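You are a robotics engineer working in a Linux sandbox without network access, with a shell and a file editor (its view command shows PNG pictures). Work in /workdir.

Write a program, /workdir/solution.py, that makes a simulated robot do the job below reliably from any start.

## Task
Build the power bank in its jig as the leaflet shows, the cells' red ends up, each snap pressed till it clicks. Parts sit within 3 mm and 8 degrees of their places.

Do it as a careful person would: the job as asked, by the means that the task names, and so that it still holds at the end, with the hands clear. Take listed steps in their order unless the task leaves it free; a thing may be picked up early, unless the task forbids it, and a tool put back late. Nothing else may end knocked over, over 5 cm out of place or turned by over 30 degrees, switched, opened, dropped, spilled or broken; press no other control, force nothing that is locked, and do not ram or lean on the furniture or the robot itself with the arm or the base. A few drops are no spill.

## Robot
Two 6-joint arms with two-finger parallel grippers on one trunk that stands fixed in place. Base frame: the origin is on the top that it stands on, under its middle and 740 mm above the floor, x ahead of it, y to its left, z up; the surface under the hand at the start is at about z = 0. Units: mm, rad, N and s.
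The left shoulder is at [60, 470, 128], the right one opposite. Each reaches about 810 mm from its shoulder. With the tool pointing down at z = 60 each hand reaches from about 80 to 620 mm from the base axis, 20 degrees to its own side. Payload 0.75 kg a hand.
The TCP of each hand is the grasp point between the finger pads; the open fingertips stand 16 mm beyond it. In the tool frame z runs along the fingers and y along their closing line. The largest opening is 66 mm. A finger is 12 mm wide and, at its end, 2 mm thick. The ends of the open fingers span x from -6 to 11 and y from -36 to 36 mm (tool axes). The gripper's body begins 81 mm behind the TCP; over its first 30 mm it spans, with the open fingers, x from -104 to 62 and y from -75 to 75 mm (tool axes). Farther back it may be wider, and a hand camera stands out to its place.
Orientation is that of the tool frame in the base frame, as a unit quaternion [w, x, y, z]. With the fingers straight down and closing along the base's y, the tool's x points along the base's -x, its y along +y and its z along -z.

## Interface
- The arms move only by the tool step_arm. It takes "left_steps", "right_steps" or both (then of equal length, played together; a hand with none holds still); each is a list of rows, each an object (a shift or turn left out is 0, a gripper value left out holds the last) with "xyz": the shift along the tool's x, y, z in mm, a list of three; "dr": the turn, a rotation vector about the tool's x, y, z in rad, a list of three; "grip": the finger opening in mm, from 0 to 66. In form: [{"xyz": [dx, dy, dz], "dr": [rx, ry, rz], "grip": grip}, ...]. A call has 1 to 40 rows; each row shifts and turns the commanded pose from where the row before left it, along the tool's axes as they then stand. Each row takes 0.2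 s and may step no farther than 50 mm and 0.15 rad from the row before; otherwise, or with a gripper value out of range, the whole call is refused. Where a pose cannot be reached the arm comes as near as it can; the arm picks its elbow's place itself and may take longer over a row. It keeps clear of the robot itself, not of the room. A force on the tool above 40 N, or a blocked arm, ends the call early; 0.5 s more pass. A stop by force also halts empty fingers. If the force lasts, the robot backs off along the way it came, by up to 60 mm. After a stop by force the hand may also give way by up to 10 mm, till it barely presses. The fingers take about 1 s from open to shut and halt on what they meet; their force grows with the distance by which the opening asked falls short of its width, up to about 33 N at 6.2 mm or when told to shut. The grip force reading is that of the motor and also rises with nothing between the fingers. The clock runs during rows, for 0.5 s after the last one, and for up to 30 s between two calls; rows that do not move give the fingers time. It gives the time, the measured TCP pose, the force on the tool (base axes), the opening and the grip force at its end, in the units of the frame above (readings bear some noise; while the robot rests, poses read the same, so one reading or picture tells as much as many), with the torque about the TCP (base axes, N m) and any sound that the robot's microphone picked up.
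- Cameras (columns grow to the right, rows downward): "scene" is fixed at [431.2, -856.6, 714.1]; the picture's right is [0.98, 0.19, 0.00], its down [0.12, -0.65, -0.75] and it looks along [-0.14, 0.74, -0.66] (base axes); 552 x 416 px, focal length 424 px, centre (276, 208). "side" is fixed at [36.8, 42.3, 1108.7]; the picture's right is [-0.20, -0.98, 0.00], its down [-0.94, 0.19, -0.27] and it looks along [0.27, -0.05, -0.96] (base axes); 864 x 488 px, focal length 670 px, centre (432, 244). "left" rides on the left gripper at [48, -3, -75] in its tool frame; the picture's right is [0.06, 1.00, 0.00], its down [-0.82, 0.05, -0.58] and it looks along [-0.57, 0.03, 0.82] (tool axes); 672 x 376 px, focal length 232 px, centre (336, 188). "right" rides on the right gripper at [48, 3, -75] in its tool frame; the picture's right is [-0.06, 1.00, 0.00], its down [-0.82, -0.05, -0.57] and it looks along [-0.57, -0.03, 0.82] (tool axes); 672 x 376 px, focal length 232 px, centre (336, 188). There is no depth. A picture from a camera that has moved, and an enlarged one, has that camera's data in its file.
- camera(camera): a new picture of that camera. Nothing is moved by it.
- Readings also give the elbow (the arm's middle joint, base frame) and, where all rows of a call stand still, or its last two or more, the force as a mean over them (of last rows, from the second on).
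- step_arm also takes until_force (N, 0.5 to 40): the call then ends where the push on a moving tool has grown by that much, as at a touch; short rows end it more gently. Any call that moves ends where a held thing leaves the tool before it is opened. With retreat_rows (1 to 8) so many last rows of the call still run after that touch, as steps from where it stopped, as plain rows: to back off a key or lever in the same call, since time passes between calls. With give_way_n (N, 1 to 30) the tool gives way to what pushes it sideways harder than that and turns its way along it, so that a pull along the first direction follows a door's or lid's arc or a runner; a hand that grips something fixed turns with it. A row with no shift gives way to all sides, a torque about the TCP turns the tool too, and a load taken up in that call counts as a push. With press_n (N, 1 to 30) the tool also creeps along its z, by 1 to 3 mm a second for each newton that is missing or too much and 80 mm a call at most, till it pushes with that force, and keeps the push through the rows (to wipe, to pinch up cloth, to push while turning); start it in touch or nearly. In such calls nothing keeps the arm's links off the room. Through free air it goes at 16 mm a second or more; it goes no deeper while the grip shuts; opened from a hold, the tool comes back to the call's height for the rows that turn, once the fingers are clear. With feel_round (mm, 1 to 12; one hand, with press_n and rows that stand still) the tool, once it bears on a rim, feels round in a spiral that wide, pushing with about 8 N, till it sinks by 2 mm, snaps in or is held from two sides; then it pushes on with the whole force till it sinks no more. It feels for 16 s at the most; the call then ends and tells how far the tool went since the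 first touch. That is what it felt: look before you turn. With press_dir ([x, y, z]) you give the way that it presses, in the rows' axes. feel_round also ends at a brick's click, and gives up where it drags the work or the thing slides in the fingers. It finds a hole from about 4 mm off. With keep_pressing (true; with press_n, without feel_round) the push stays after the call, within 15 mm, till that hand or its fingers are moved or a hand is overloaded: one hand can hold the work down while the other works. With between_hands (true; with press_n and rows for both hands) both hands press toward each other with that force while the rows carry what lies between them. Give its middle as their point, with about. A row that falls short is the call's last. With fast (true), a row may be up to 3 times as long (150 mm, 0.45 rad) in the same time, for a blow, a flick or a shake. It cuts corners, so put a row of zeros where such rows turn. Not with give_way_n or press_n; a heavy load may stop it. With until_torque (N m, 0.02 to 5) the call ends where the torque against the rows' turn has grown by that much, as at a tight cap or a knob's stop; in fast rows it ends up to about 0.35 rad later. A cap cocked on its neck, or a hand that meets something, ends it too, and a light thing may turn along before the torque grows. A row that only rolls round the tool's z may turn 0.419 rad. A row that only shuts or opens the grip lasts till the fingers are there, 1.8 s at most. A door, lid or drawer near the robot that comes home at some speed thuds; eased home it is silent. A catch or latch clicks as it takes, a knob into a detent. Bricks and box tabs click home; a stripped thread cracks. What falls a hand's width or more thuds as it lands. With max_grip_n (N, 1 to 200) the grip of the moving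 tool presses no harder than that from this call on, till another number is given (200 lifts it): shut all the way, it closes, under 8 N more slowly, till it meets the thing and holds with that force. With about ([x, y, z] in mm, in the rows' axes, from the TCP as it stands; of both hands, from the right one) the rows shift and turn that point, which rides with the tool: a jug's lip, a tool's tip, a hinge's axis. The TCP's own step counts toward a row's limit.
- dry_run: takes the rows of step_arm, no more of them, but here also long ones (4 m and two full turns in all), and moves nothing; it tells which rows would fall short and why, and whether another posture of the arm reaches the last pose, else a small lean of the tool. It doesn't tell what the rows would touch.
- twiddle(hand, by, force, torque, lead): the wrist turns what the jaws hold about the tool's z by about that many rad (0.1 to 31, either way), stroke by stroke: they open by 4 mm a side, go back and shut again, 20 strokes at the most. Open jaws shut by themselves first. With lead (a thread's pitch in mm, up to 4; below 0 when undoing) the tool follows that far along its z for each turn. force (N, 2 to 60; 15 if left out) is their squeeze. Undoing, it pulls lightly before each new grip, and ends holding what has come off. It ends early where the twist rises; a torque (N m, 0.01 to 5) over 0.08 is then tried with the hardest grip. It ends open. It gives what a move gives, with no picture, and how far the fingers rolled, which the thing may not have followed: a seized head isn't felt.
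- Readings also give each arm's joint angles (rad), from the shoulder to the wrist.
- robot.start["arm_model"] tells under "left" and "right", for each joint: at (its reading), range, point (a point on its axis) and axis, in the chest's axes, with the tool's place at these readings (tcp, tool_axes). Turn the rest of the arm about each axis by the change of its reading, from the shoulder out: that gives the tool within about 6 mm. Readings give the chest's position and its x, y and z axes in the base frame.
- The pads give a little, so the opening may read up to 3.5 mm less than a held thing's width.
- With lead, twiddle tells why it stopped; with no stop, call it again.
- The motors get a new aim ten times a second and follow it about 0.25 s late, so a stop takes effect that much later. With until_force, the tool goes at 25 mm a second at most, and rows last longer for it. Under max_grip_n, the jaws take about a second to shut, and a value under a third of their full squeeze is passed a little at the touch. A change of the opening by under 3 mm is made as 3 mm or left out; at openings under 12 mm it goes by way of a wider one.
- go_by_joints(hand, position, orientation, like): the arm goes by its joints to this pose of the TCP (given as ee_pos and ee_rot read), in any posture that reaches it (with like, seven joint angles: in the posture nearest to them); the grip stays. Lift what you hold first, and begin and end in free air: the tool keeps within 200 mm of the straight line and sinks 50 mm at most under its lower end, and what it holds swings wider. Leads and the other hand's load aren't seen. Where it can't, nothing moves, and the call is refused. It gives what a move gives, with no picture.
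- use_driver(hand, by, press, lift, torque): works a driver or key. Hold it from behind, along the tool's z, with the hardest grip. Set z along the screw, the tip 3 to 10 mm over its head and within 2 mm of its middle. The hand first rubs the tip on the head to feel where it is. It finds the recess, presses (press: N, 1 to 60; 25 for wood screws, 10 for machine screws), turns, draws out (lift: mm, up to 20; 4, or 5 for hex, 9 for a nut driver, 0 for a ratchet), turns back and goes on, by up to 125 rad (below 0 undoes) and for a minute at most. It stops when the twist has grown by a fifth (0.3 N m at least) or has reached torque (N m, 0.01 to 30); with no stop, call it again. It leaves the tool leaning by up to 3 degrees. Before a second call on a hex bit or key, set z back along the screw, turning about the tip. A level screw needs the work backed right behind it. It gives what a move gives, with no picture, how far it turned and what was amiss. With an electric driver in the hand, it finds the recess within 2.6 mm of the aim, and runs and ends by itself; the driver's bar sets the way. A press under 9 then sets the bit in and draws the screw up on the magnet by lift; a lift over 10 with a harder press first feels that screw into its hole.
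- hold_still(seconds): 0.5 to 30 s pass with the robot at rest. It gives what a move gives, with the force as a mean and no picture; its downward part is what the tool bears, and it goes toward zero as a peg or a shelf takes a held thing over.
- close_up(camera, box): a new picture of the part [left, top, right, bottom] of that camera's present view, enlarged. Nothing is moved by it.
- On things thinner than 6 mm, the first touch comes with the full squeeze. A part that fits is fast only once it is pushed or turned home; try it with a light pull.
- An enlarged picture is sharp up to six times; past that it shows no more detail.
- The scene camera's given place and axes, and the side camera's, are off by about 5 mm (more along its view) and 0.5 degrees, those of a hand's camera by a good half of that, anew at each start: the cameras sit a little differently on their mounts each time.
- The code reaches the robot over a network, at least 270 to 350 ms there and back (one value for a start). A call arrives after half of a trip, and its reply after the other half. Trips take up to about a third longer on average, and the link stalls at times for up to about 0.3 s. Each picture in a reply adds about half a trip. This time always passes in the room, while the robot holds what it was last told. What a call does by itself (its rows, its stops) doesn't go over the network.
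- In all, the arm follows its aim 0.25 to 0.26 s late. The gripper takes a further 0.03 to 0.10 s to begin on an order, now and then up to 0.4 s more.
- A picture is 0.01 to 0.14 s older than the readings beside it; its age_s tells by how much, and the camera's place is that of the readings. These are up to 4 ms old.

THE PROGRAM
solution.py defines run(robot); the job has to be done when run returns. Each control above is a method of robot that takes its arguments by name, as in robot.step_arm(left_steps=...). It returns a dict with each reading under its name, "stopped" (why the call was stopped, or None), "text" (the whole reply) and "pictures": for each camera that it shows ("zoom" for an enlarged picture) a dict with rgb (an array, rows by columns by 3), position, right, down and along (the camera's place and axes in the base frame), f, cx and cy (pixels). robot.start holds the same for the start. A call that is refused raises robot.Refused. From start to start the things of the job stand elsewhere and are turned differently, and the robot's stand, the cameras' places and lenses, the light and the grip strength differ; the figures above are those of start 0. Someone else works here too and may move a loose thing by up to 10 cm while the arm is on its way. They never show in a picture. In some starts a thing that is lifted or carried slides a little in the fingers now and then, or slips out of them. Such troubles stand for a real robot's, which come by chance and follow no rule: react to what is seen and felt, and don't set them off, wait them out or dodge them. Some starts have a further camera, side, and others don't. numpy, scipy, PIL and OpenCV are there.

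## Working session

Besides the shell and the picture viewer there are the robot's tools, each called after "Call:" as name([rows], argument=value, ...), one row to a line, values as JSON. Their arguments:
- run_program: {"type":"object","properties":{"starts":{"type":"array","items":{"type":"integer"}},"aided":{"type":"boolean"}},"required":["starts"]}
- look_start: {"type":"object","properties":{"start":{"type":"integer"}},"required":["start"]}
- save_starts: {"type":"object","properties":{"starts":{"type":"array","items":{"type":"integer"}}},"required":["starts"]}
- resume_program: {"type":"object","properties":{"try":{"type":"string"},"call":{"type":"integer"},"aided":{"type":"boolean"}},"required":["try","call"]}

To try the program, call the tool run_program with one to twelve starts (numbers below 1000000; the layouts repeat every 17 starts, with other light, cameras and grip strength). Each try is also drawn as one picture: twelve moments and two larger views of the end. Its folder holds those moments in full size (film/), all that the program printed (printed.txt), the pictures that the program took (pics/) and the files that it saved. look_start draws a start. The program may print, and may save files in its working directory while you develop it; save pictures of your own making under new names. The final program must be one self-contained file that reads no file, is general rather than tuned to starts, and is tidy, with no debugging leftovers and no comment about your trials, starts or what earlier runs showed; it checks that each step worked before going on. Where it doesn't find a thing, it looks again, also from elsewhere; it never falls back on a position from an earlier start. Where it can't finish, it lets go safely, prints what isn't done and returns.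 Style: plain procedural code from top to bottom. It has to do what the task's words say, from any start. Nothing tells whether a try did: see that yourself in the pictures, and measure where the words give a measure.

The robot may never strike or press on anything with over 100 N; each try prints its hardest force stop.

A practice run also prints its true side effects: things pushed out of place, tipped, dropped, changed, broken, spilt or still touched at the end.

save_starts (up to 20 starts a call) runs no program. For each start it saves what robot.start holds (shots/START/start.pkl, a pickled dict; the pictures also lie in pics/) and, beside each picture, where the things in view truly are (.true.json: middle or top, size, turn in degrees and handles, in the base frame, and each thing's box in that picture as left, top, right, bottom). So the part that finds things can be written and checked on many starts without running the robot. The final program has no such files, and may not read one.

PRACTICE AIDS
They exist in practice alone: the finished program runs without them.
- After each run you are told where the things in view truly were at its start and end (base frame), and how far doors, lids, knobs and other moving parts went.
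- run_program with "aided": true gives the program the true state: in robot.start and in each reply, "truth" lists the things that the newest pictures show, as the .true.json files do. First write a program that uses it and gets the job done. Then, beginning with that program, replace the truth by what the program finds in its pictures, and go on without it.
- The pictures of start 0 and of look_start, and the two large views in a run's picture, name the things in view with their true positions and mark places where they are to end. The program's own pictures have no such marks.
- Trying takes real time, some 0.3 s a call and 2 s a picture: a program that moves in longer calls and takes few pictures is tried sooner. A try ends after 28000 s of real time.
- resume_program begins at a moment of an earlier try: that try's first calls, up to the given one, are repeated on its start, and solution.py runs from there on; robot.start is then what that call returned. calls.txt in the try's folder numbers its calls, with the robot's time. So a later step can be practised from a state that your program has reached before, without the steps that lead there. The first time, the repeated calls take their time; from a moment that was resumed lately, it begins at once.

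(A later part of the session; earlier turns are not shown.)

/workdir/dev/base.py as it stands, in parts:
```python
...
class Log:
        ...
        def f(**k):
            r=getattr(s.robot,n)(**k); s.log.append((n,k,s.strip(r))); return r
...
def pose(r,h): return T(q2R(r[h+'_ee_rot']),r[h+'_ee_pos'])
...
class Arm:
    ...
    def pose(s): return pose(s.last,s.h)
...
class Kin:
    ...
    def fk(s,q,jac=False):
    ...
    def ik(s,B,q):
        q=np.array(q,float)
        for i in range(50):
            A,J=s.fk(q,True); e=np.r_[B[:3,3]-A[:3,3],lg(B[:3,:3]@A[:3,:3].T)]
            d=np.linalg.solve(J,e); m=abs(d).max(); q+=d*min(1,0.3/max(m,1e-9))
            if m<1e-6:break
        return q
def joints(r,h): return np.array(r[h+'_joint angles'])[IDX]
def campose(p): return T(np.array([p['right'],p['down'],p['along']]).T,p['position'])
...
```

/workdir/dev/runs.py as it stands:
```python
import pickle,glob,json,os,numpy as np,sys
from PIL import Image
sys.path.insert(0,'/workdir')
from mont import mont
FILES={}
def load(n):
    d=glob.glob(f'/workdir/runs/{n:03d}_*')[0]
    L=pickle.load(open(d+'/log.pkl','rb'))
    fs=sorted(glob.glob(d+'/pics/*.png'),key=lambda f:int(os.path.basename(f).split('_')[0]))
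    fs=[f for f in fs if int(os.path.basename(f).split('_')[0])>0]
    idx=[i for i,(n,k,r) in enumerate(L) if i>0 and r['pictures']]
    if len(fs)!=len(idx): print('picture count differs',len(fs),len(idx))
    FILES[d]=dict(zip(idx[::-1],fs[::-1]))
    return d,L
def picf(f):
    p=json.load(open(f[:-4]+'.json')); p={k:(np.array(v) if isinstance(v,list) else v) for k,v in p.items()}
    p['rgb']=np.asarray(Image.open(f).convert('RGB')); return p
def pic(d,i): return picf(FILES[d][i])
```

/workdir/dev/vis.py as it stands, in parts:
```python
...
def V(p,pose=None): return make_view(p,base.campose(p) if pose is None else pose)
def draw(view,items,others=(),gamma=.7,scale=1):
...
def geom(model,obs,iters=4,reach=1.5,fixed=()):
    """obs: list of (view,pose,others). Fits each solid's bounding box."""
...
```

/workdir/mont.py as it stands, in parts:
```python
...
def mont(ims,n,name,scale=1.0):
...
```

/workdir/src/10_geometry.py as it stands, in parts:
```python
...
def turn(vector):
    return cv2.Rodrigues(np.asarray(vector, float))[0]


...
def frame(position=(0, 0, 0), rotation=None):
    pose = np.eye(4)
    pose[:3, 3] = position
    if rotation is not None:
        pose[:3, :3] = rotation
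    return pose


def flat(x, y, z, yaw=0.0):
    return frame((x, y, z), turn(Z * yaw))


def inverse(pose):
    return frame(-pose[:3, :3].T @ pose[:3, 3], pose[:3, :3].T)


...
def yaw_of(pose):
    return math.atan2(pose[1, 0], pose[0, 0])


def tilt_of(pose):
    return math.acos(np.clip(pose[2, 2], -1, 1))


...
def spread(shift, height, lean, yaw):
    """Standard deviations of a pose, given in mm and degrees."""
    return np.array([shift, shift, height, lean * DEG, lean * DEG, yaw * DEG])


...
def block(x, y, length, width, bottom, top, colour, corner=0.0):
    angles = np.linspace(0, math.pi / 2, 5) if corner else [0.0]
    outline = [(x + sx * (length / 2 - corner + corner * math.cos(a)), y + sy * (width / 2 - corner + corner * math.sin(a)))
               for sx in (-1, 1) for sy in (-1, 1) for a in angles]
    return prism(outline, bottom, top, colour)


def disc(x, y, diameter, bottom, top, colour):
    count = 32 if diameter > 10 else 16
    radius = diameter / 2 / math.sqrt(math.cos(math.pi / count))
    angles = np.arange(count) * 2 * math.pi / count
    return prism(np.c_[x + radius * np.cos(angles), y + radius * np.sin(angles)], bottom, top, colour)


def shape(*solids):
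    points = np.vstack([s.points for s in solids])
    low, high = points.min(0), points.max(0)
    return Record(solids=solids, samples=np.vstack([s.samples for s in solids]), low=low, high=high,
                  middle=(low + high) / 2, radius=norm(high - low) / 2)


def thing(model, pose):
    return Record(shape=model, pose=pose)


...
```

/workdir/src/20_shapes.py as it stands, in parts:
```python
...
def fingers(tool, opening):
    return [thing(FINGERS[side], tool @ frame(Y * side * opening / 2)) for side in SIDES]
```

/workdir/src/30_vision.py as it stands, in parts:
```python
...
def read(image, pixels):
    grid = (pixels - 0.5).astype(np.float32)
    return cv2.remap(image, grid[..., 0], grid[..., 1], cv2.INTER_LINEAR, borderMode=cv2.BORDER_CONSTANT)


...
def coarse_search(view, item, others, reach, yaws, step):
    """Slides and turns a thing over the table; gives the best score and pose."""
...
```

View /workdir/start0/pics/000_side.png

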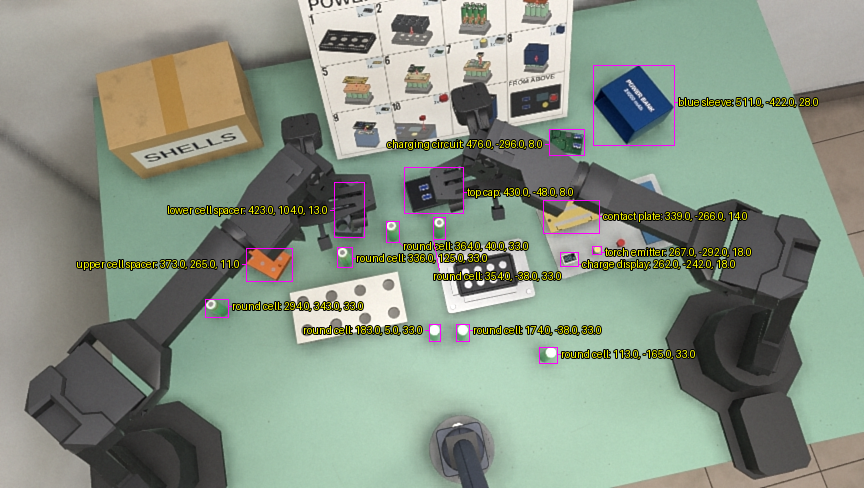

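View /workdir/start0/pics/000_scene.png

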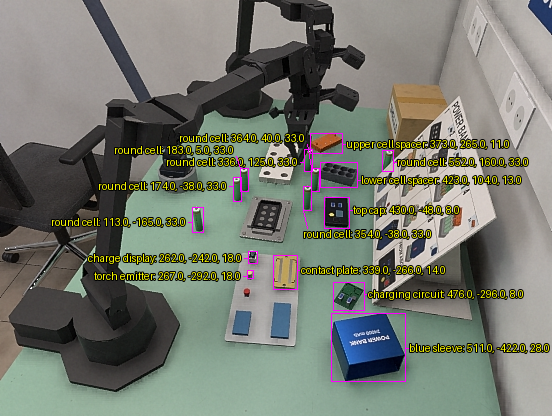

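```bash
cd /workdir; cat shots/0/pics/000_side.true.json | head -c 1500; ls runs/00[2-5]*/pics | head -80; cat > dev/t4.py <<'E'
exec(open('/workdir/dev/vis.py').read())
d,L=load(6)
for i,(n,k,r) in enumerate(L[:70]):
    if r['pictures'] and i>0: print(i,r['tag'],end='; ')
E
python3 dev/t4.py
```

```text
{"time_s": 0.0, "things": [{"name": "round cell", "centre": [364.0, 40.0, 33.0], "size": [18.0, 18.0, 65.0], "yaw": 65.0, "tilt": 0, "foot_top_z": [0.0, 65.0], "box": [386, 221, 399, 242]}, {"name": "round cell", "centre": [174.0, -38.0, 33.0], "size": [18.0, 18.0, 65.0], "yaw": 133.0, "tilt": 0, "foot_top_z": [0.0, 65.0], "box": [456, 324, 469, 341]}, {"name": "round cell", "centre": [113.0, -165.0, 33.0], "size": [18.0, 18.0, 65.0], "yaw": 7.0, "tilt": 0, "foot_top_z": [0.0, 65.0], "box": [539, 347, 557, 363]}, {"name": "round cell", "centre": [354.0, -38.0, 33.0], "size": [18.0, 18.0, 65.0], "yaw": 136.0, "tilt": 0, "foot_top_z": [0.0, 65.0], "box": [433, 217, 445, 239]}, {"name": "round cell", "centre": [336.0, 125.0, 33.0], "size": [18.0, 18.0, 65.0], "yaw": -76.0, "tilt": 0, "foot_top_z": [0.0, 65.0], "box": [337, 247, 352, 267]}, {"name": "round cell", "centre": [294.0, 343.0, 33.0], "size": [18.0, 18.0, 65.0], "yaw": 125.0, "tilt": 0, "foot_top_z": [0.0, 65.0], "box": [205, 299, 228, 317]}, {"name": "round cell", "centre": [552.0, 160.0, 33.0], "size": [18.0, 18.0, 65.0], "yaw": -55.0, "tilt": 0, "foot_top_z": [0.0, 65.0]}, {"name": "round cell", "centre": [183.0, 5.0, 33.0], "size": [18.0, 18.0, 65.0], "yaw": -178.0, "tilt": 0, "foot_top_z": [0.0, 65.0], "box": [429, 324, 440, 341]}, {"name": "lower cell spacer", "centre": [423.0, 104.0, 13.0], "size": [90.0, 47.0, 26.0], "yaw": 166.0, "tilt": 0, "foot_top_z": [0.0, 26.0], "box": [334, 182, 364, 237]}, {"name":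 "upperuns/002_start4/pics:
000_left.json
000_left.png
000_right.json
000_right.png
000_scene.json
000_scene.png
000_side.json
000_side.png

runs/003_start4/pics:
000_left.json
000_left.png
000_right.json
000_right.png
000_scene.json
000_scene.png
000_side.json
000_side.png
002_side.json
002_side.png
003_zoom.json
003_zoom.png
004_zoom.json
004_zoom.png
005_zoom.json
005_zoom.png
006_zoom.json
006_zoom.png
007_zoom.json
007_zoom.png
008_zoom.json
008_zoom.png

runs/004_start4/pics:
000_left.json
000_left.png
000_right.json
000_right.png
000_scene.json
000_scene.png
000_side.json
000_side.png
179_right.json
179_right.png
180_zoom.json
180_zoom.png
182_right.json
182_right.png
183_zoom.json
183_zoom.png
185_right.json
185_right.png

runs/005_start4/pics:
000_left.json
000_left.png
000_right.json
000_right.png
000_scene.json
000_scene.png
000_side.json
000_side.png
152_right.json
152_right.png
153_zoom.json
153_zoom.png
3 ('side', 'round cell'); 4 ('side', 'lower cell spacer'); 5 ('side', 'upper cell spacer'); 6 ('side', 'contact plate'); 7 ('side', 'charging circuit'); 8 ('side', 'charge display'); 9 ('side', 'torch emitter'); 10 ('side', 'blue sleeve'); 11 ('side', 'top cap'); 12 ('side', 'knob'); 13 ('side', 'jig'); 14 ('side', 'rack'); 16 ('hand', 'round cell', 0); 18 ('hand', 'round cell', 1); 20 ('hand', 'lower cell spacer', 0); 22 ('hand', 'lower cell spacer', 1); 25 ('hand', 'upper cell spacer', 0); 27 ('hand', 'upper cell spacer', 1); 30 ('hand', 'contact plate', 0); 32 ('hand', 'contact plate', 1); 34 ('hand', 'charging circuit', 0); 36 ('hand', 'charging circuit', 1); 38 ('hand', 'charge display', 0); 40 ('hand', 'charge display', 1); 42 ('hand', 'torch emitter', 0); 44 ('hand', 'torch emitter', 1); 46 ('hand', 'blue sleeve', 0); 48 ('hand', 'blue sleeve', 1); 50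 ('hand', 'top cap', 0); 52 ('hand', 'top cap', 1); 54 ('hand', 'knob', 0); 56 ('hand', 'knob', 1); 58 ('hand', 'jig', 0); 60 ('hand', 'jig', 1); 63 ('hand', 'rack', 0); 65 ('hand', 'rack', 1); 
```

```bash
cd /workdir; cat > dev/t4.py <<'E'
exec(open('/workdir/dev/vis.py').read())
d,L=load(6)
g=lambda i:(255*(pic(d,i)['rgb']/255)**.7).astype(np.uint8)
mont([g(i) for i in (16,18,20,22,25,27,30,32,34,36,38,40)],3,'view/a.png',.8)
mont([g(i) for i in (42,44,46,48,50,52,54,56,58,60,63,65)],3,'view/b.png',.8)
mont(sorted(glob.glob('runs/003_start4/pics/00[3-6]_zoom.png')),2,'view/c.png',.9)
E
python3 dev/t4.py
```

```text
(no output)
```

View /workdir/view/a.png

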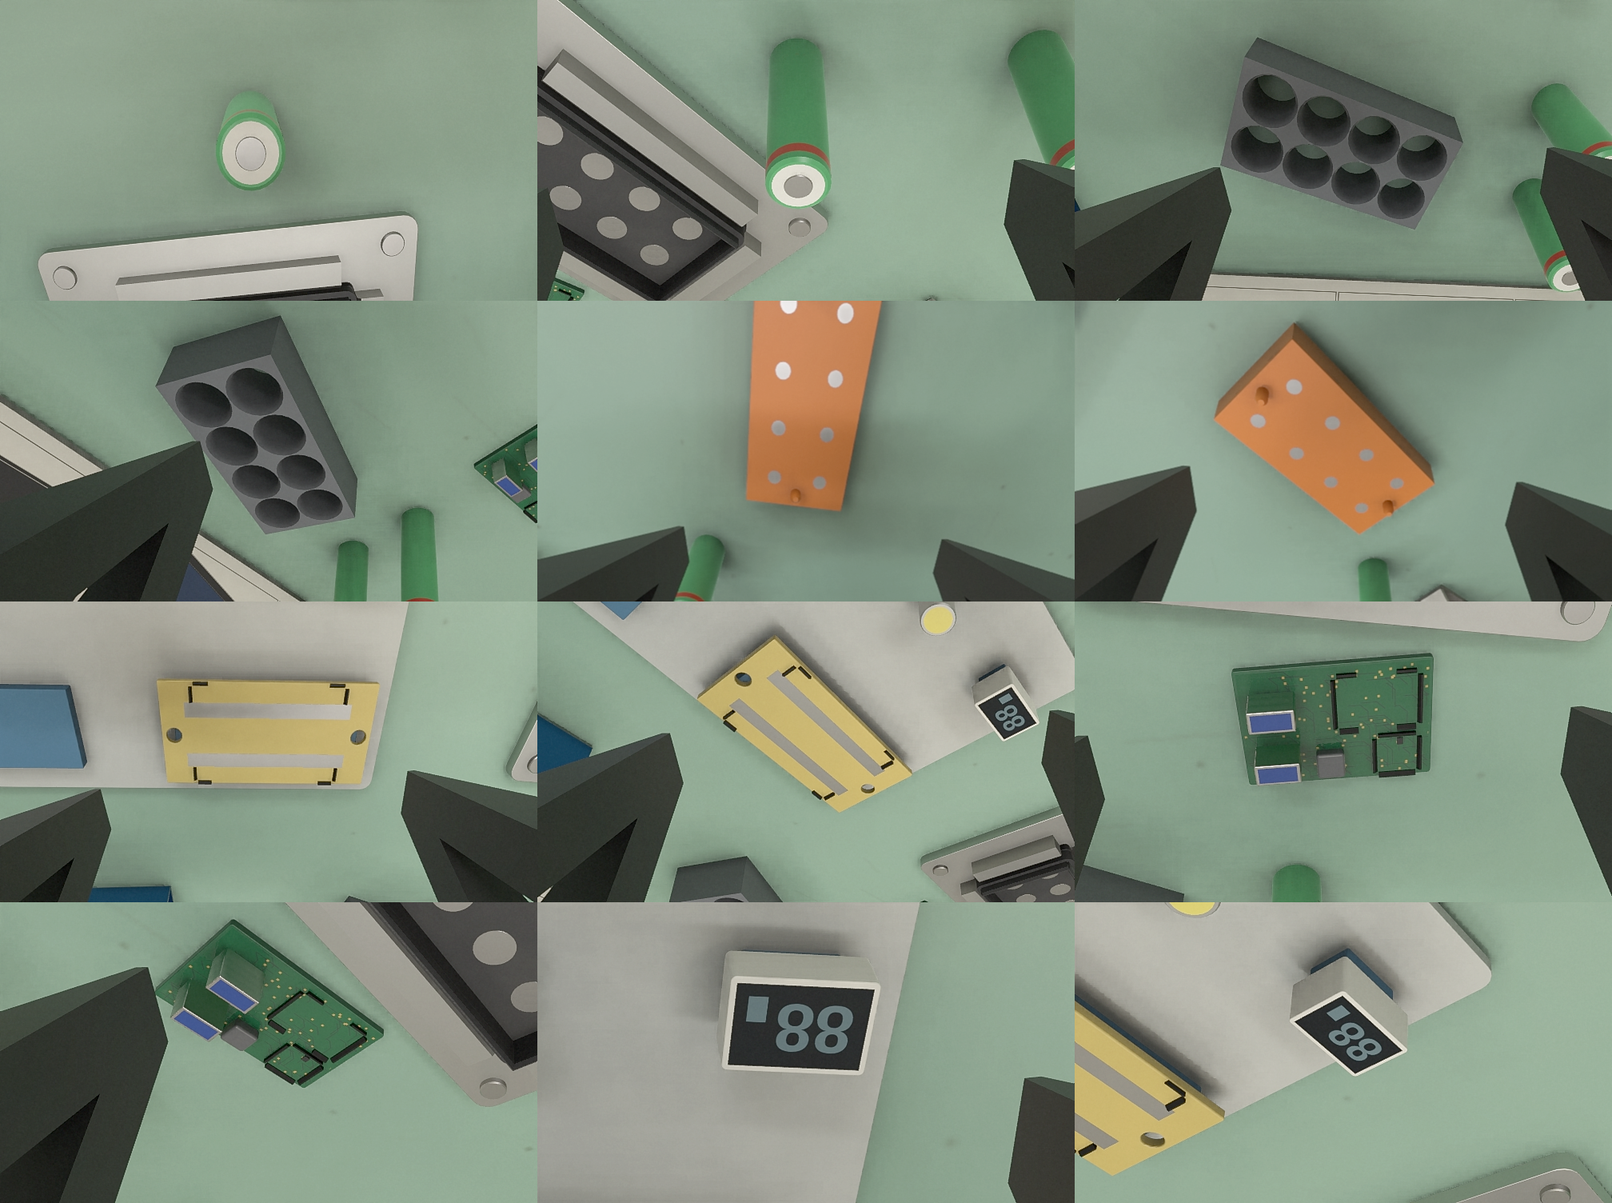

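View /workdir/view/b.png

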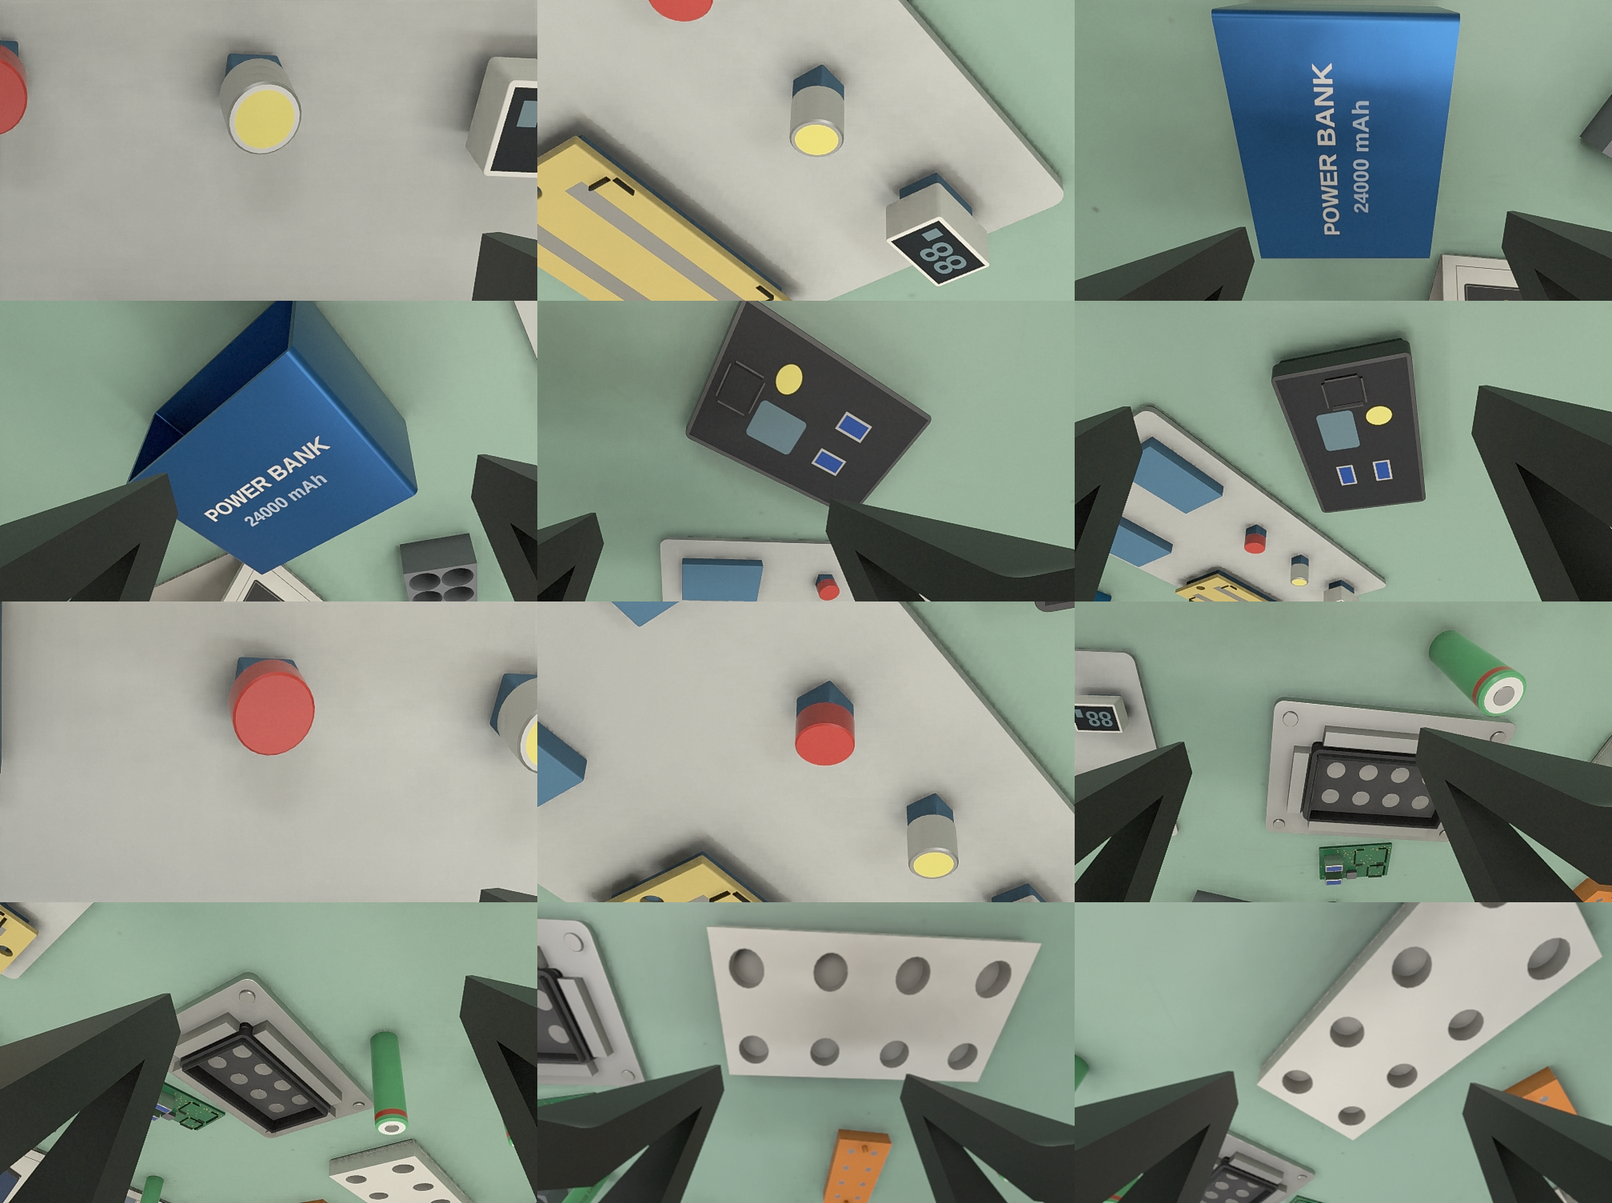

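View /workdir/view/c.png

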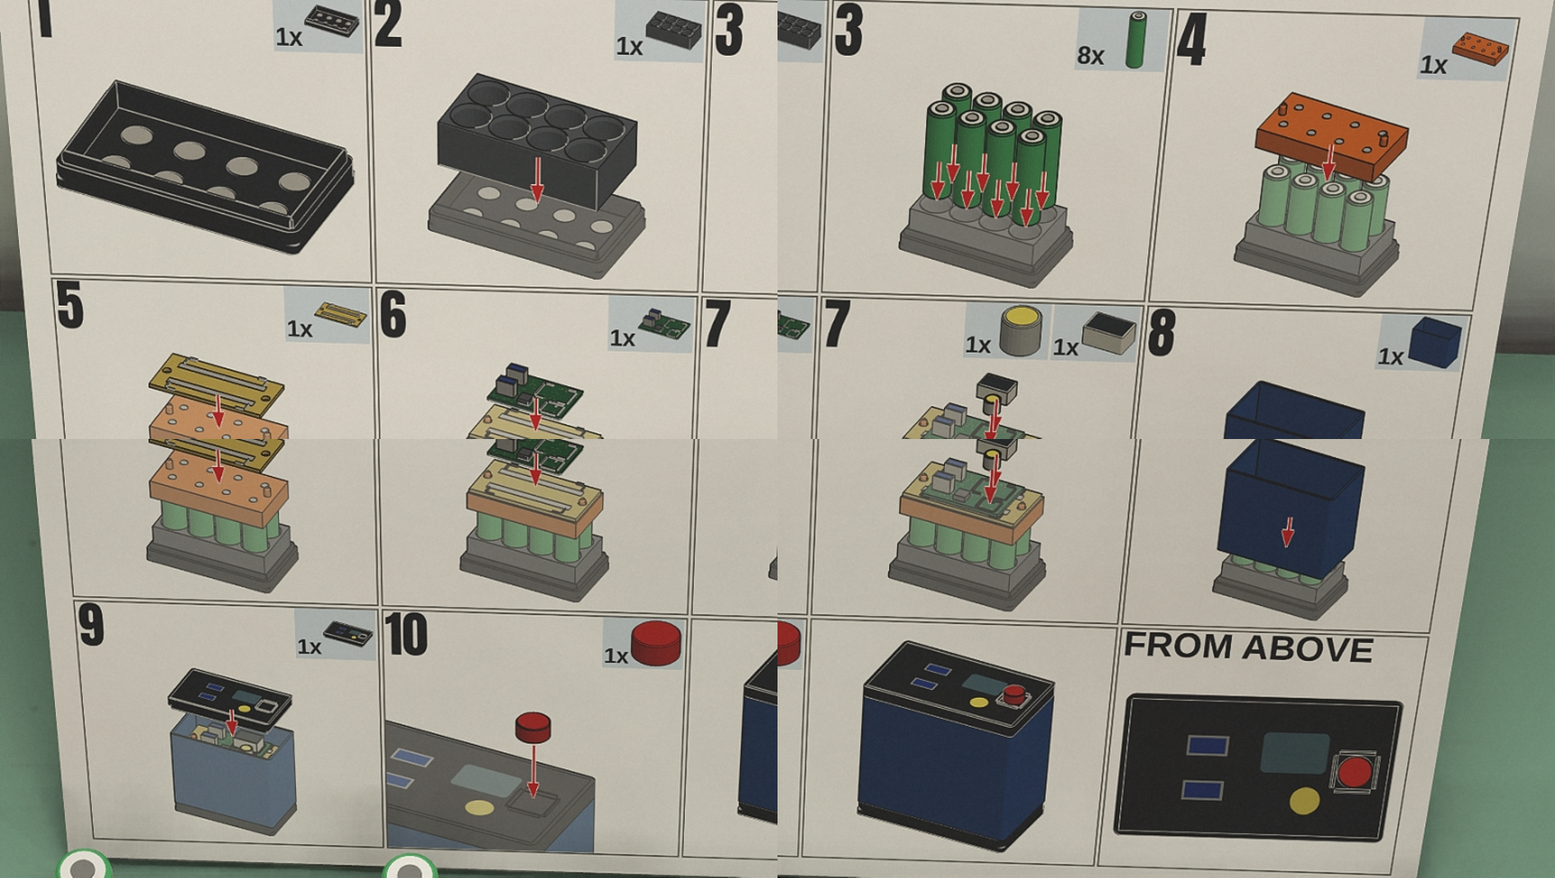

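```bash
cd /workdir; cat > dev/g0.py <<'E'
exec(open('/workdir/dev/vis.py').read())
d,L=load(6); J,obs,x=pickle.load(open('dev/cal6b.pkl','rb')); st=L[0][2]; K={h:base.Kin(st,h) for h in('left','right')}
th={t['name']:t for t in (st['truth']['things'] if isinstance(st['truth'],dict) else st['truth'])}
def view6(i):
    r=L[i-1][2]; p=pic(d,i); C=base.campose(p)
    h=min(K,key=lambda h:norm(np.array(r[h+'_ee_pos'])-C[:3,3])); xx=x[12*(h=='right'):][:12]
    P=base.pose(r,h); q=K[h].ik(P,base.joints(r,h)); Cm=K[h].fk(q+xx[:6])@inverse(P)@C@frame(xx[6:9],turn(xx[9:12]))
    v=V(p,Cm); v.F=fingers(Cm@inverse(C)@P,66); return v
E
cat > dev/t4.py <<'E'
exec(open('/workdir/dev/g0.py').read())
ims=[]; P={}
for n,m,idx in [('lower cell spacer',LOWER,(20,22)),('upper cell spacer',UPPER,(25,27)),('contact plate',PLATE,(30,32)),('charging circuit',CIRCUIT,(34,36)),('charge display',DISPLAY,(38,40)),('torch emitter',EMITTER,(42,44)),('top cap',CAP,(50,52)),('knob',KNOB,(54,56)),('round cell',CELL,(16,18))]:
    t=th.get(n,{'centre':[282,-212,16],'yaw':0,'foot_top_z':[12,19]})
    if n=='round cell': t={'centre':[227,65,16],'yaw':0,'foot_top_z':[0,19]}
    p=flat(*t['centre'][:2],t['foot_top_z'][0],t['yaw']*DEG); vs=[view6(i) for i in idx]; ps=[]
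    for v in vs:
        s,q=coarse_search(v,thing(m,p),v.F,14,np.array([-4,-2,0,2,4])*DEG,1.); f=fit([v],thing(m,q),v.F,spread(3,1,1,3),2.); ps.append(f.pose); ims.append(draw(v,[thing(m,f.pose)],v.F))
        print(n,t['centre'],t['foot_top_z'],t['yaw'],round(s,2),round(f.quality,2),f.pose[:3,3],yaw_of(f.pose)/DEG)
    P[n]=(idx,ps)
pickle.dump(P,open('dev/p6.pkl','wb'))
mont(ims[:12],3,'view/a.png',.9)
E
python3 dev/t4.py
```

```text
lower cell spacer [487.0, -46.0, 13.0] [0.0, 26.0] 72.0 0.65 0.99 [489.28 -49.33  -0.85] 71.80006589433972
lower cell spacer [487.0, -46.0, 13.0] [0.0, 26.0] 72.0 0.71 0.98 [490.83 -47.93   0.23] 71.7203408693271
upper cell spacer [456.0, 299.0, 11.0] [0.0, 23.0] -5.0 0.61 0.9 [462.01 296.55   0.24] -5.435076640183333
upper cell spacer [456.0, 299.0, 11.0] [0.0, 23.0] -5.0 0.62 0.92 [462.71 296.91  -0.23] -5.474009333593874
contact plate [352.0, -144.0, 14.0] [12.0, 17.0] -86.0 0.54 0.84 [ 355.19 -144.53   13.58] -86.26202443283638
contact plate [352.0, -144.0, 14.0] [12.0, 17.0] -86.0 0.55 0.81 [ 355.99 -144.63   14.15] -86.14690651475873
charging circuit [401.0, 53.0, 8.0] [0.0, 15.0] 100.0 0.54 0.77 [404.13  50.82  -0.5 ] 99.55581299533578
charging circuit [401.0, 53.0, 8.0] [0.0, 15.0] 100.0 0.55 0.68 [405.03  51.61  -0.39] 99.41793968897913
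charge display [275.0, -118.0, 18.0] [12.0, 23.0] -86.0 0.54 0.94 [ 279.35 -118.16   11.83] -86.2124639533076
charge display [275.0, -118.0, 18.0] [12.0, 23.0] -86.0 0.58 0.96 [ 279.68 -117.68   11.97] -86.21201916851865
torch emitter [279.0, -167.0, 18.0] [12.0, 23.0] -86.0 0.43 0.53 [ 283.11 -167.63   11.95] -88.0169791083088
torch emitter [279.0, -167.0, 18.0] [12.0, 23.0] -86.0 0.28 0.55 [ 284.26 -166.66   11.95] -89.9998113984865
top cap [188.0, -254.0, 8.0] [0.0, 15.0] -109.0 0.68 0.99 [ 191.49 -255.19    3.36] -109.40767506852764
top cap [188.0, -254.0, 8.0] [0.0, 15.0] -109.0 0.64 0.91 [ 190.81 -256.19    3.96] -109.2878294397934
knob [282, -212, 16] [12, 19] 0 0.58 0.78 [ 286.57 -212.39   12.42] 3.973321160195376
knob [282, -212, 16] [12, 19] 0 0.53 0.71 [ 287.2  -211.77   12.43] 3.9837548773147224
round cell [227, 65, 16] [0, 19] 0 0.46 0.66 [230.29  63.23   0.11] -0.013173083171321093
round cell [227, 65, 16] [0, 19] 0 0.61 0.63 [230.28  63.16   0.48] 4.015018436708141
```

View /workdir/view/a.png

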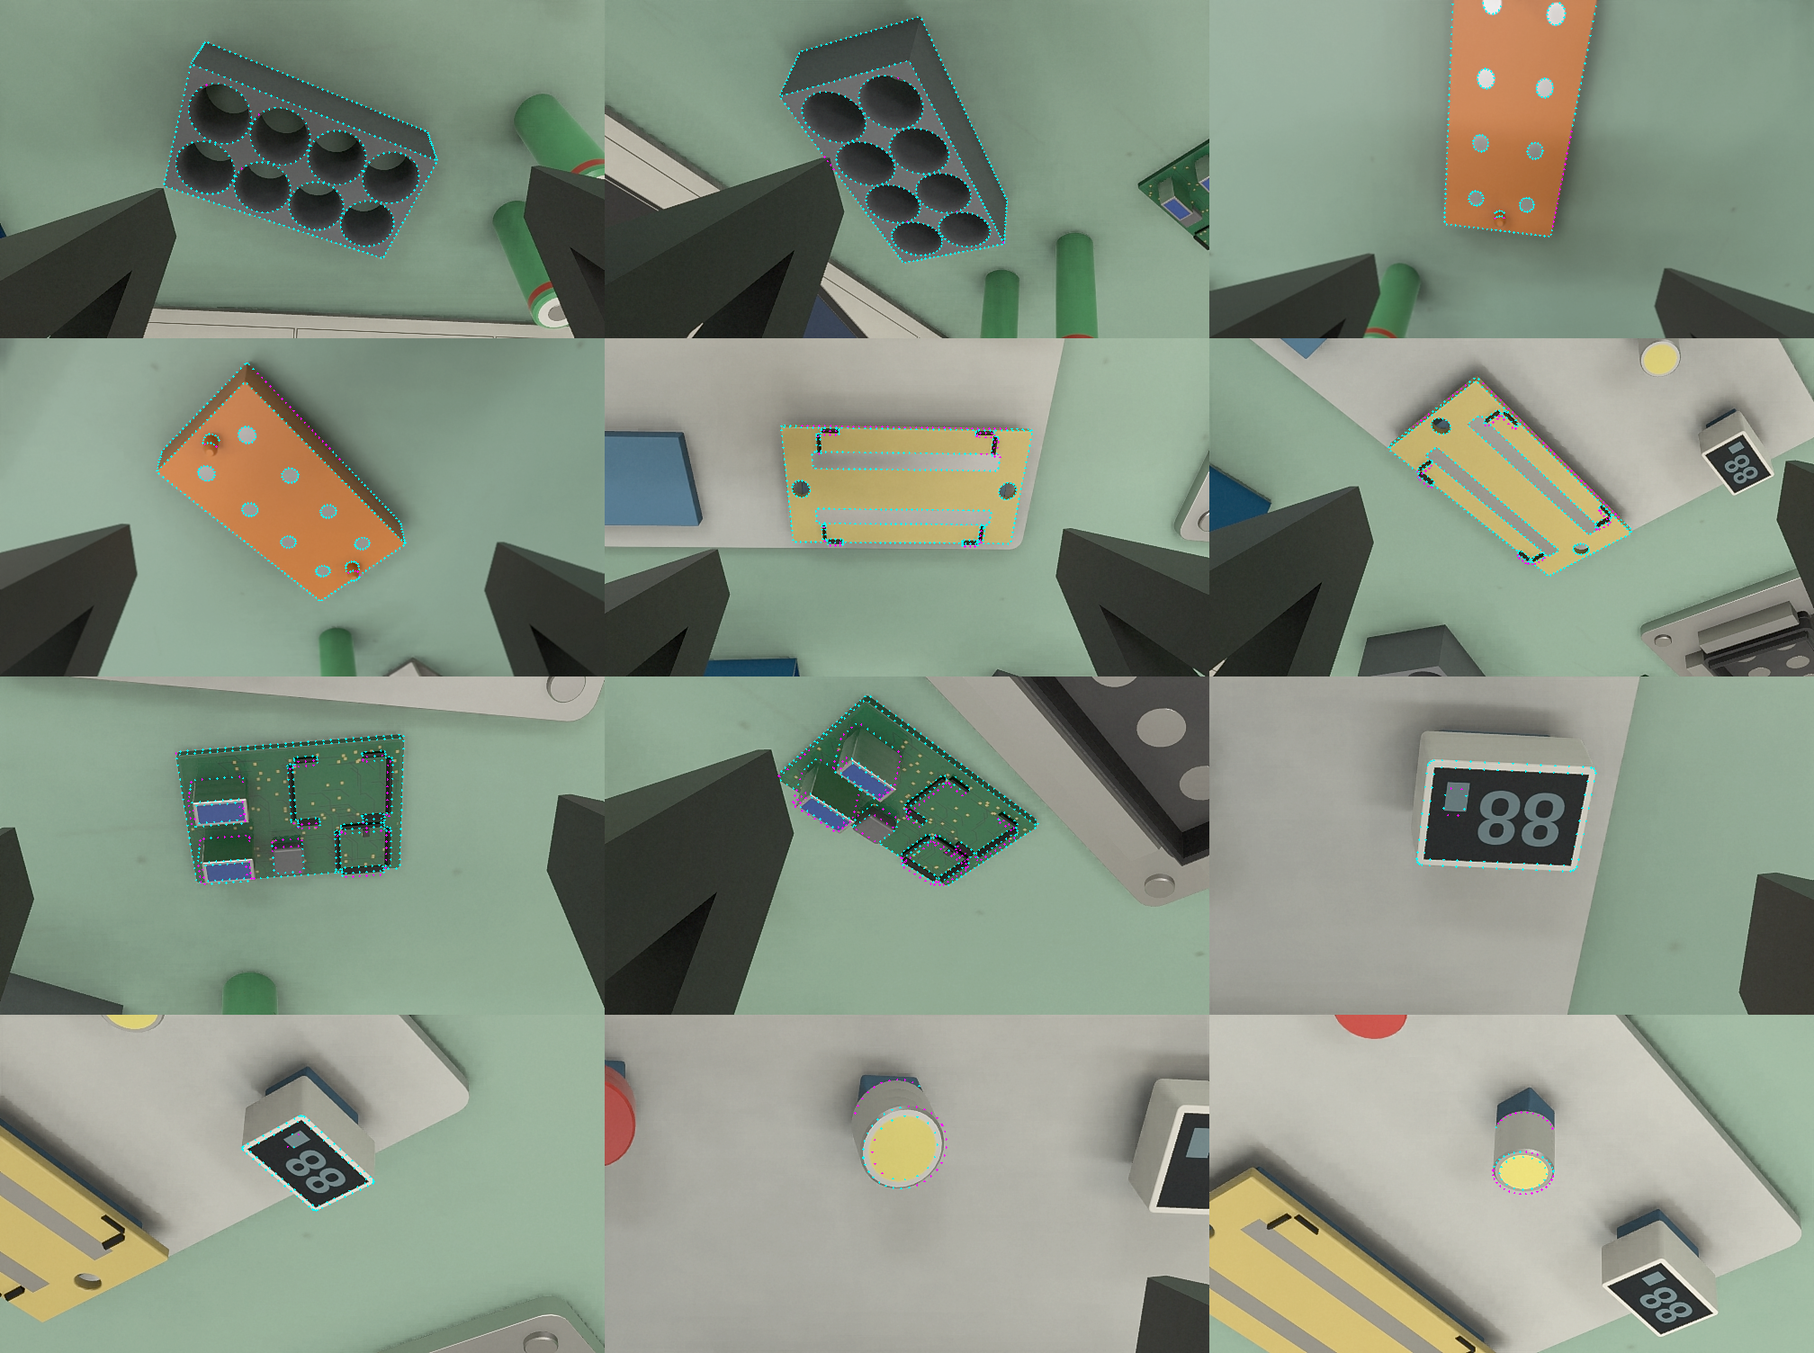

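```bash
cd /workdir; cat > dev/t4.py <<'E'
exec(open('/workdir/dev/g0.py').read())
P=pickle.load(open('dev/p6.pkl','rb')); ims=[]
CAP2=shape(block(0,0,94,51,0,6,BLACK),block(0,0,100,57,6,12,(42,42,42),3),*[block(-20,9*s,15,8,12,12.05,STEEL) for s in SIDES],*[block(-20,9*s,13,6,12.05,12.1,PORT) for s in SIDES],block(12,7,24,16,12,12.05,TEAL,2),disc(18,-12,11,12,12.05,YELLOW))
for n,m,fx in [('lower cell spacer',LOWER,(0,)),('upper cell spacer',UPPER,((0,[0,1,3,4]),)),('contact plate',PLATE,((0,[0,1,3,4,5]),)),('charging circuit',CIRCUIT,((0,[0,1,2,3,4]),)),('charge display',DISPLAY,(0,)),('top cap',CAP2,((1,[0,1,3,4,5]),))]:
    idx,ps=P[n]; vs=[view6(i) for i in idx]; print(n)
    if n=='upper cell spacer': fx=fx+((1,[5]),)
    m2,ps2=geom(m,[(v,p,v.F) for v,p in zip(vs,ps)],iters=5,fixed=fx)
    for v,p in zip(vs,ps2): print('   pose',p[:3,3],tilt_of(p)/DEG)
E
python3 dev/t4.py
```

```text
lower cell spacer
0 c -0.00 0.00 size 90.00 47.00 z 0.00 26.00  sd [0. 0. 0. 0. 0. 0.]
1 c -32.24 -10.81 size 20.98 20.97 z 26.00 25.78  sd [0.1 0.2 1.8 0.1 0.1 0.2]
2 c -10.74 -10.81 size 20.87 20.99 z 26.00 25.87  sd [0.1 0.2 1.8 0.1 0.2 0.2]
3 c 10.78 -10.85 size 20.83 20.93 z 26.00 25.69  sd [0.2 0.2 1.8 0.2 0.2 0.2]
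4 c 32.26 -10.80 size 20.89 20.92 z 26.00 25.92  sd [0.2 0.2 1.8 0.2 0.2 0.3]
5 c -32.25 10.74 size 20.96 20.89 z 26.00 26.14  sd [0.1 0.1 1.8 0.1 0.1 0.2]
6 c -10.76 10.72 size 20.96 20.87 z 26.00 26.07  sd [0.1 0.2 1.8 0.2 0.1 0.2]
7 c 10.74 10.74 size 20.93 20.89 z 26.00 26.09  sd [0.2 0.2 1.8 0.2 0.1 0.2]
8 c 32.21 10.77 size 20.98 20.84 z 26.00 26.12  sd [0.2 0.2 1.8 0.2 0.2 0.3]
   pose [489.27 -49.33  -0.81] 0.10949017112090866
   pose [490.84 -47.92   0.22] 0.19875625775494182
upper cell spacer
0 c -0.00 0.00 size 90.00 47.00 z 0.27 14.98  sd [0.  0.  0.5 0.  0.  0.4]
1 c -32.16 -10.86 size 6.23 6.35 z 15.00 15.05  sd [0.3 0.3 1.8 0.3 0.3 0. ]
2 c -10.54 -10.79 size 6.20 6.24 z 15.00 15.09  sd [0.2 0.2 1.8 0.2 0.2 0.5]
3 c 10.81 -10.83 size 6.19 6.22 z 15.00 15.18  sd [0.3 0.2 1.8 0.3 0.2 0.6]
4 c 32.24 -10.88 size 6.29 6.25 z 15.00 15.21  sd [0.3 0.3 1.8 0.4 0.3 0.6]
5 c -31.99 10.55 size 6.32 6.13 z 15.00 14.69  sd [0.3 0.2 1.8 0.3 0.2 0.6]
6 c -10.43 10.48 size 6.18 6.20 z 15.00 14.61  sd [0.2 0.2 1.8 0.3 0.2 0.6]
7 c 10.93 10.50 size 6.21 6.17 z 15.00 14.86  sd [0.3 0.3 1.8 0.3 0.2 0.6]
8 c 32.39 10.53 size 6.26 6.28 z 15.00 14.93  sd [0.4 0.3 1.8 0.4 0.3 0.7]
9 c -38.96 0.01 size 4.88 5.03 z 15.06 20.93  sd [0.4 1.  1.2 1.  0.6 1.2]
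10 c 38.91 -0.05 size 5.17 5.05 z 15.34 20.93  sd [0.4 0.5 0.8 0.7 0.4 0.8]
   pose [461.38 296.78   1.98] 1.4535192500622873
   pose [462.64 297.    -0.14] 0.10921999343524842
contact plate
0 c -0.00 -0.00 size 88.00 44.00 z -2.32 2.00  sd [0.  0.  0.2 0.  0.  0. ]
1 c -0.05 -10.70 size 68.24 6.10 z 2.00 2.30  sd [0.3 0.2 1.8 0.2 0.2 0.3]
2 c 0.06 10.83 size 68.14 6.18 z 2.00 2.39  sd [0.3 0.2 1.8 0.2 0.2 0.4]
3 c -39.06 0.04 size 6.72 6.53 z 2.00 0.93  sd [0.3 0.3 1.8 0.3 0.3 0.5]
4 c 39.04 0.04 size 6.61 6.54 z 2.00 2.09  sd [0.2 0.2 1.8 0.2 0.3 0.3]
5 c -30.95 -17.22 size 1.24 5.88 z 2.57 3.90  sd [0.3 0.3 0.5 0.2 0.3 0.5]
6 c -31.08 17.06 size 1.36 5.65 z 2.40 3.50  sd [0.3 0.4 0.5 0.2 0.4 0.5]
7 c 31.18 -16.85 size 1.45 6.39 z 2.52 2.62  sd [0.1 0.2 0.4 0.1 0.3 0.3]
8 c 31.20 17.42 size 1.25 5.82 z 2.11 2.96  sd [0.1 0.4 0.5 0.2 0.4 0.5]
9 c -27.04 -21.10 size 6.43 0.08 z 0.98 4.31  sd [0.4 0.2 0.7 0.4 0.3 0.6]
10 c -27.15 21.68 size 6.29 0.04 z 1.16 3.95  sd [0.5 0.4 0.7 0.4 0.4 0.7]
11 c 26.94 -20.62 size 6.13 0.05 z 1.99 3.12  sd [0.3 0.3 1.8 0.3 0.3 0.5]
12 c 27.06 21.66 size 6.16 0.02 z 1.11 4.04  sd [0.3 0.4 0.6 0.3 0.4 0.5]
   pose [ 355.05 -144.6    13.73] 0.6178001271936439
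   pose [ 355.87 -144.61   14.03] 0.4390200399805271
charging circuit
0 c -0.00 0.00 size 60.00 40.00 z 0.00 2.24  sd [0.  0.  0.  0.  0.  0.1]
1 c -19.02 -8.93 size 13.78 7.01 z 1.13 14.69  sd [0.1 0.2 0.7 0.1 0.2 0.2]
2 c -19.06 9.11 size 13.84 6.99 z 1.68 14.76  sd [0.1 0.2 1.2 0.1 0.2 0.2]
3 c -19.06 -8.88 size 13.81 7.00 z 14.80 14.31  sd [0.1 0.2 1.8 0.1 0.2 0.3]
4 c -19.08 9.12 size 13.85 6.99 z 14.80 14.15  sd [0.1 0.2 1.8 0.1 0.2 0.2]
5 c -19.05 -8.86 size 12.03 5.40 z 14.85 14.95  sd [0.1 0.2 1.8 0.1 0.2 0.2]
6 c -19.04 9.12 size 12.05 5.31 z 14.85 14.53  sd [0.1 0.2 1.8 0.1 0.2 0.2]
7 c -2.43 -12.54 size 8.53 8.47 z 2.74 6.32  sd [0.1 0.3 0.3 0.2 0.2 0.3]
8 c -0.20 6.80 size 1.36 16.28 z 2.33 3.26  sd [0.1 0.3 0.2 0.1 0.2 0.2]
9 c 26.12 7.17 size 1.58 15.86 z 2.69 3.80  sd [0.1 0.3 0.2 0.1 0.2 0.3]
10 c 4.00 -2.96 size 6.08 -0.08 z 2.27 3.78  sd [0.2 0.3 1.1 0.3 0.3 0.4]
11 c 3.97 15.36 size 6.00 -0.06 z 1.79 2.80  sd [0.3 0.3 0.9 0.4 0.3 0.5]
12 c 21.91 -1.58 size 5.98 0.14 z 2.27 5.29  sd [0.2 0.4 0.5 0.2 0.3 0.5]
13 c 22.10 15.37 size 6.22 -0.01 z 1.60 2.73  sd [0.3 0.3 0.9 0.4 0.3 0.4]
14 c 11.83 -12.27 size 1.29 12.29 z 2.27 3.25  sd [0.1 0.3 0.2 0.1 0.3 0.3]
15 c 26.11 -11.85 size 1.51 11.89 z 2.67 3.89  sd [0.1 0.3 0.3 0.1 0.3 0.3]
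16 c 19.11 -19.83 size 12.28 -0.07 z 1.40 3.91  sd [0.2 0.3 0.8 0.3 0.3 0.3]
17 c 18.98 -4.66 size 11.86 1.24 z 2.00 4.82  sd [0.4 1.7 1.8 0.7 1.3 1.7]
   pose [404.1   50.85  -0.58] 0.1330962000826043
   pose [404.93  51.49  -0.37] 0.13505262333471632
charge display
0 c 0.00 -0.00 size 24.00 16.00 z 0.00 11.00  sd [0. 0. 0. 0. 0. 0.]
1 c -0.00 0.04 size 21.97 13.93 z 11.00 11.21  sd [0.1 0.1 1.8 0.1 0.1 0.1]
2 c 7.50 -2.00 size 3.00 4.00 z 11.05 11.10  sd [1.8 1.8 1.8 1.8 1.8 1.8]
   pose [ 279.34 -118.16   11.8 ] 0.16568512337072042
   pose [ 279.57 -117.82   12.03] 0.25259049991212346
top cap
0 c 0.30 -0.13 size 94.60 50.87 z -0.51 6.00  sd [1.8 0.5 1.4 1.1 0.7 1.8]
1 c -0.00 0.00 size 100.00 57.00 z 4.20 12.00  sd [0.  0.  0.2 0.  0.  0. ]
2 c -18.77 -9.00 size 15.36 8.17 z 12.00 12.47  sd [0.3 0.1 1.8 0.3 0.1 0.4]
3 c -18.80 9.02 size 15.40 8.29 z 12.00 12.44  sd [0.4 0.1 1.8 0.3 0.1 0.4]
4 c -19.50 -9.02 size 13.70 5.87 z 12.05 12.57  sd [0.5 0.1 1.8 0.9 0.1 0.5]
5 c -19.53 8.98 size 13.75 5.90 z 12.05 12.53  sd [0.5 0.2 1.8 0.8 0.2 0.6]
6 c 13.43 6.97 size 24.21 16.17 z 12.00 12.62  sd [0.2 0.1 1.8 0.2 0.1 0.3]
7 c 19.40 -12.06 size 11.28 11.26 z 12.00 12.61  sd [0.2 0.1 1.8 0.2 0.1 0.3]
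   pose [ 191.69 -254.54    3.46] 0.3062411075003011
   pose [ 190.97 -255.68    4.04] 0.17681558792085456
```

```bash
cd /workdir; cat > dev/t5.py <<'E'
exec(open('/workdir/dev/g0.py').read())
g=lambda i,b,s,ga=.6:cv2.resize((255*(pic(d,i)['rgb']/255)**ga).astype(np.uint8)[b[1]:b[3],b[0]:b[2]],None,fx=s,fy=s,interpolation=cv2.INTER_CUBIC)
mont([g(34,(170,50,490,250),2.5),g(36,(170,10,490,240),2.5),g(52,(200,30,520,270),2.5,.45),g(50,(160,0,500,260),2.4,.45),g(27,(160,10,480,300),2.2),g(32,(180,30,500,280),2.4)],2,'view/a.png',1)
E
python3 dev/t5.py
```

```text
(no output)
```

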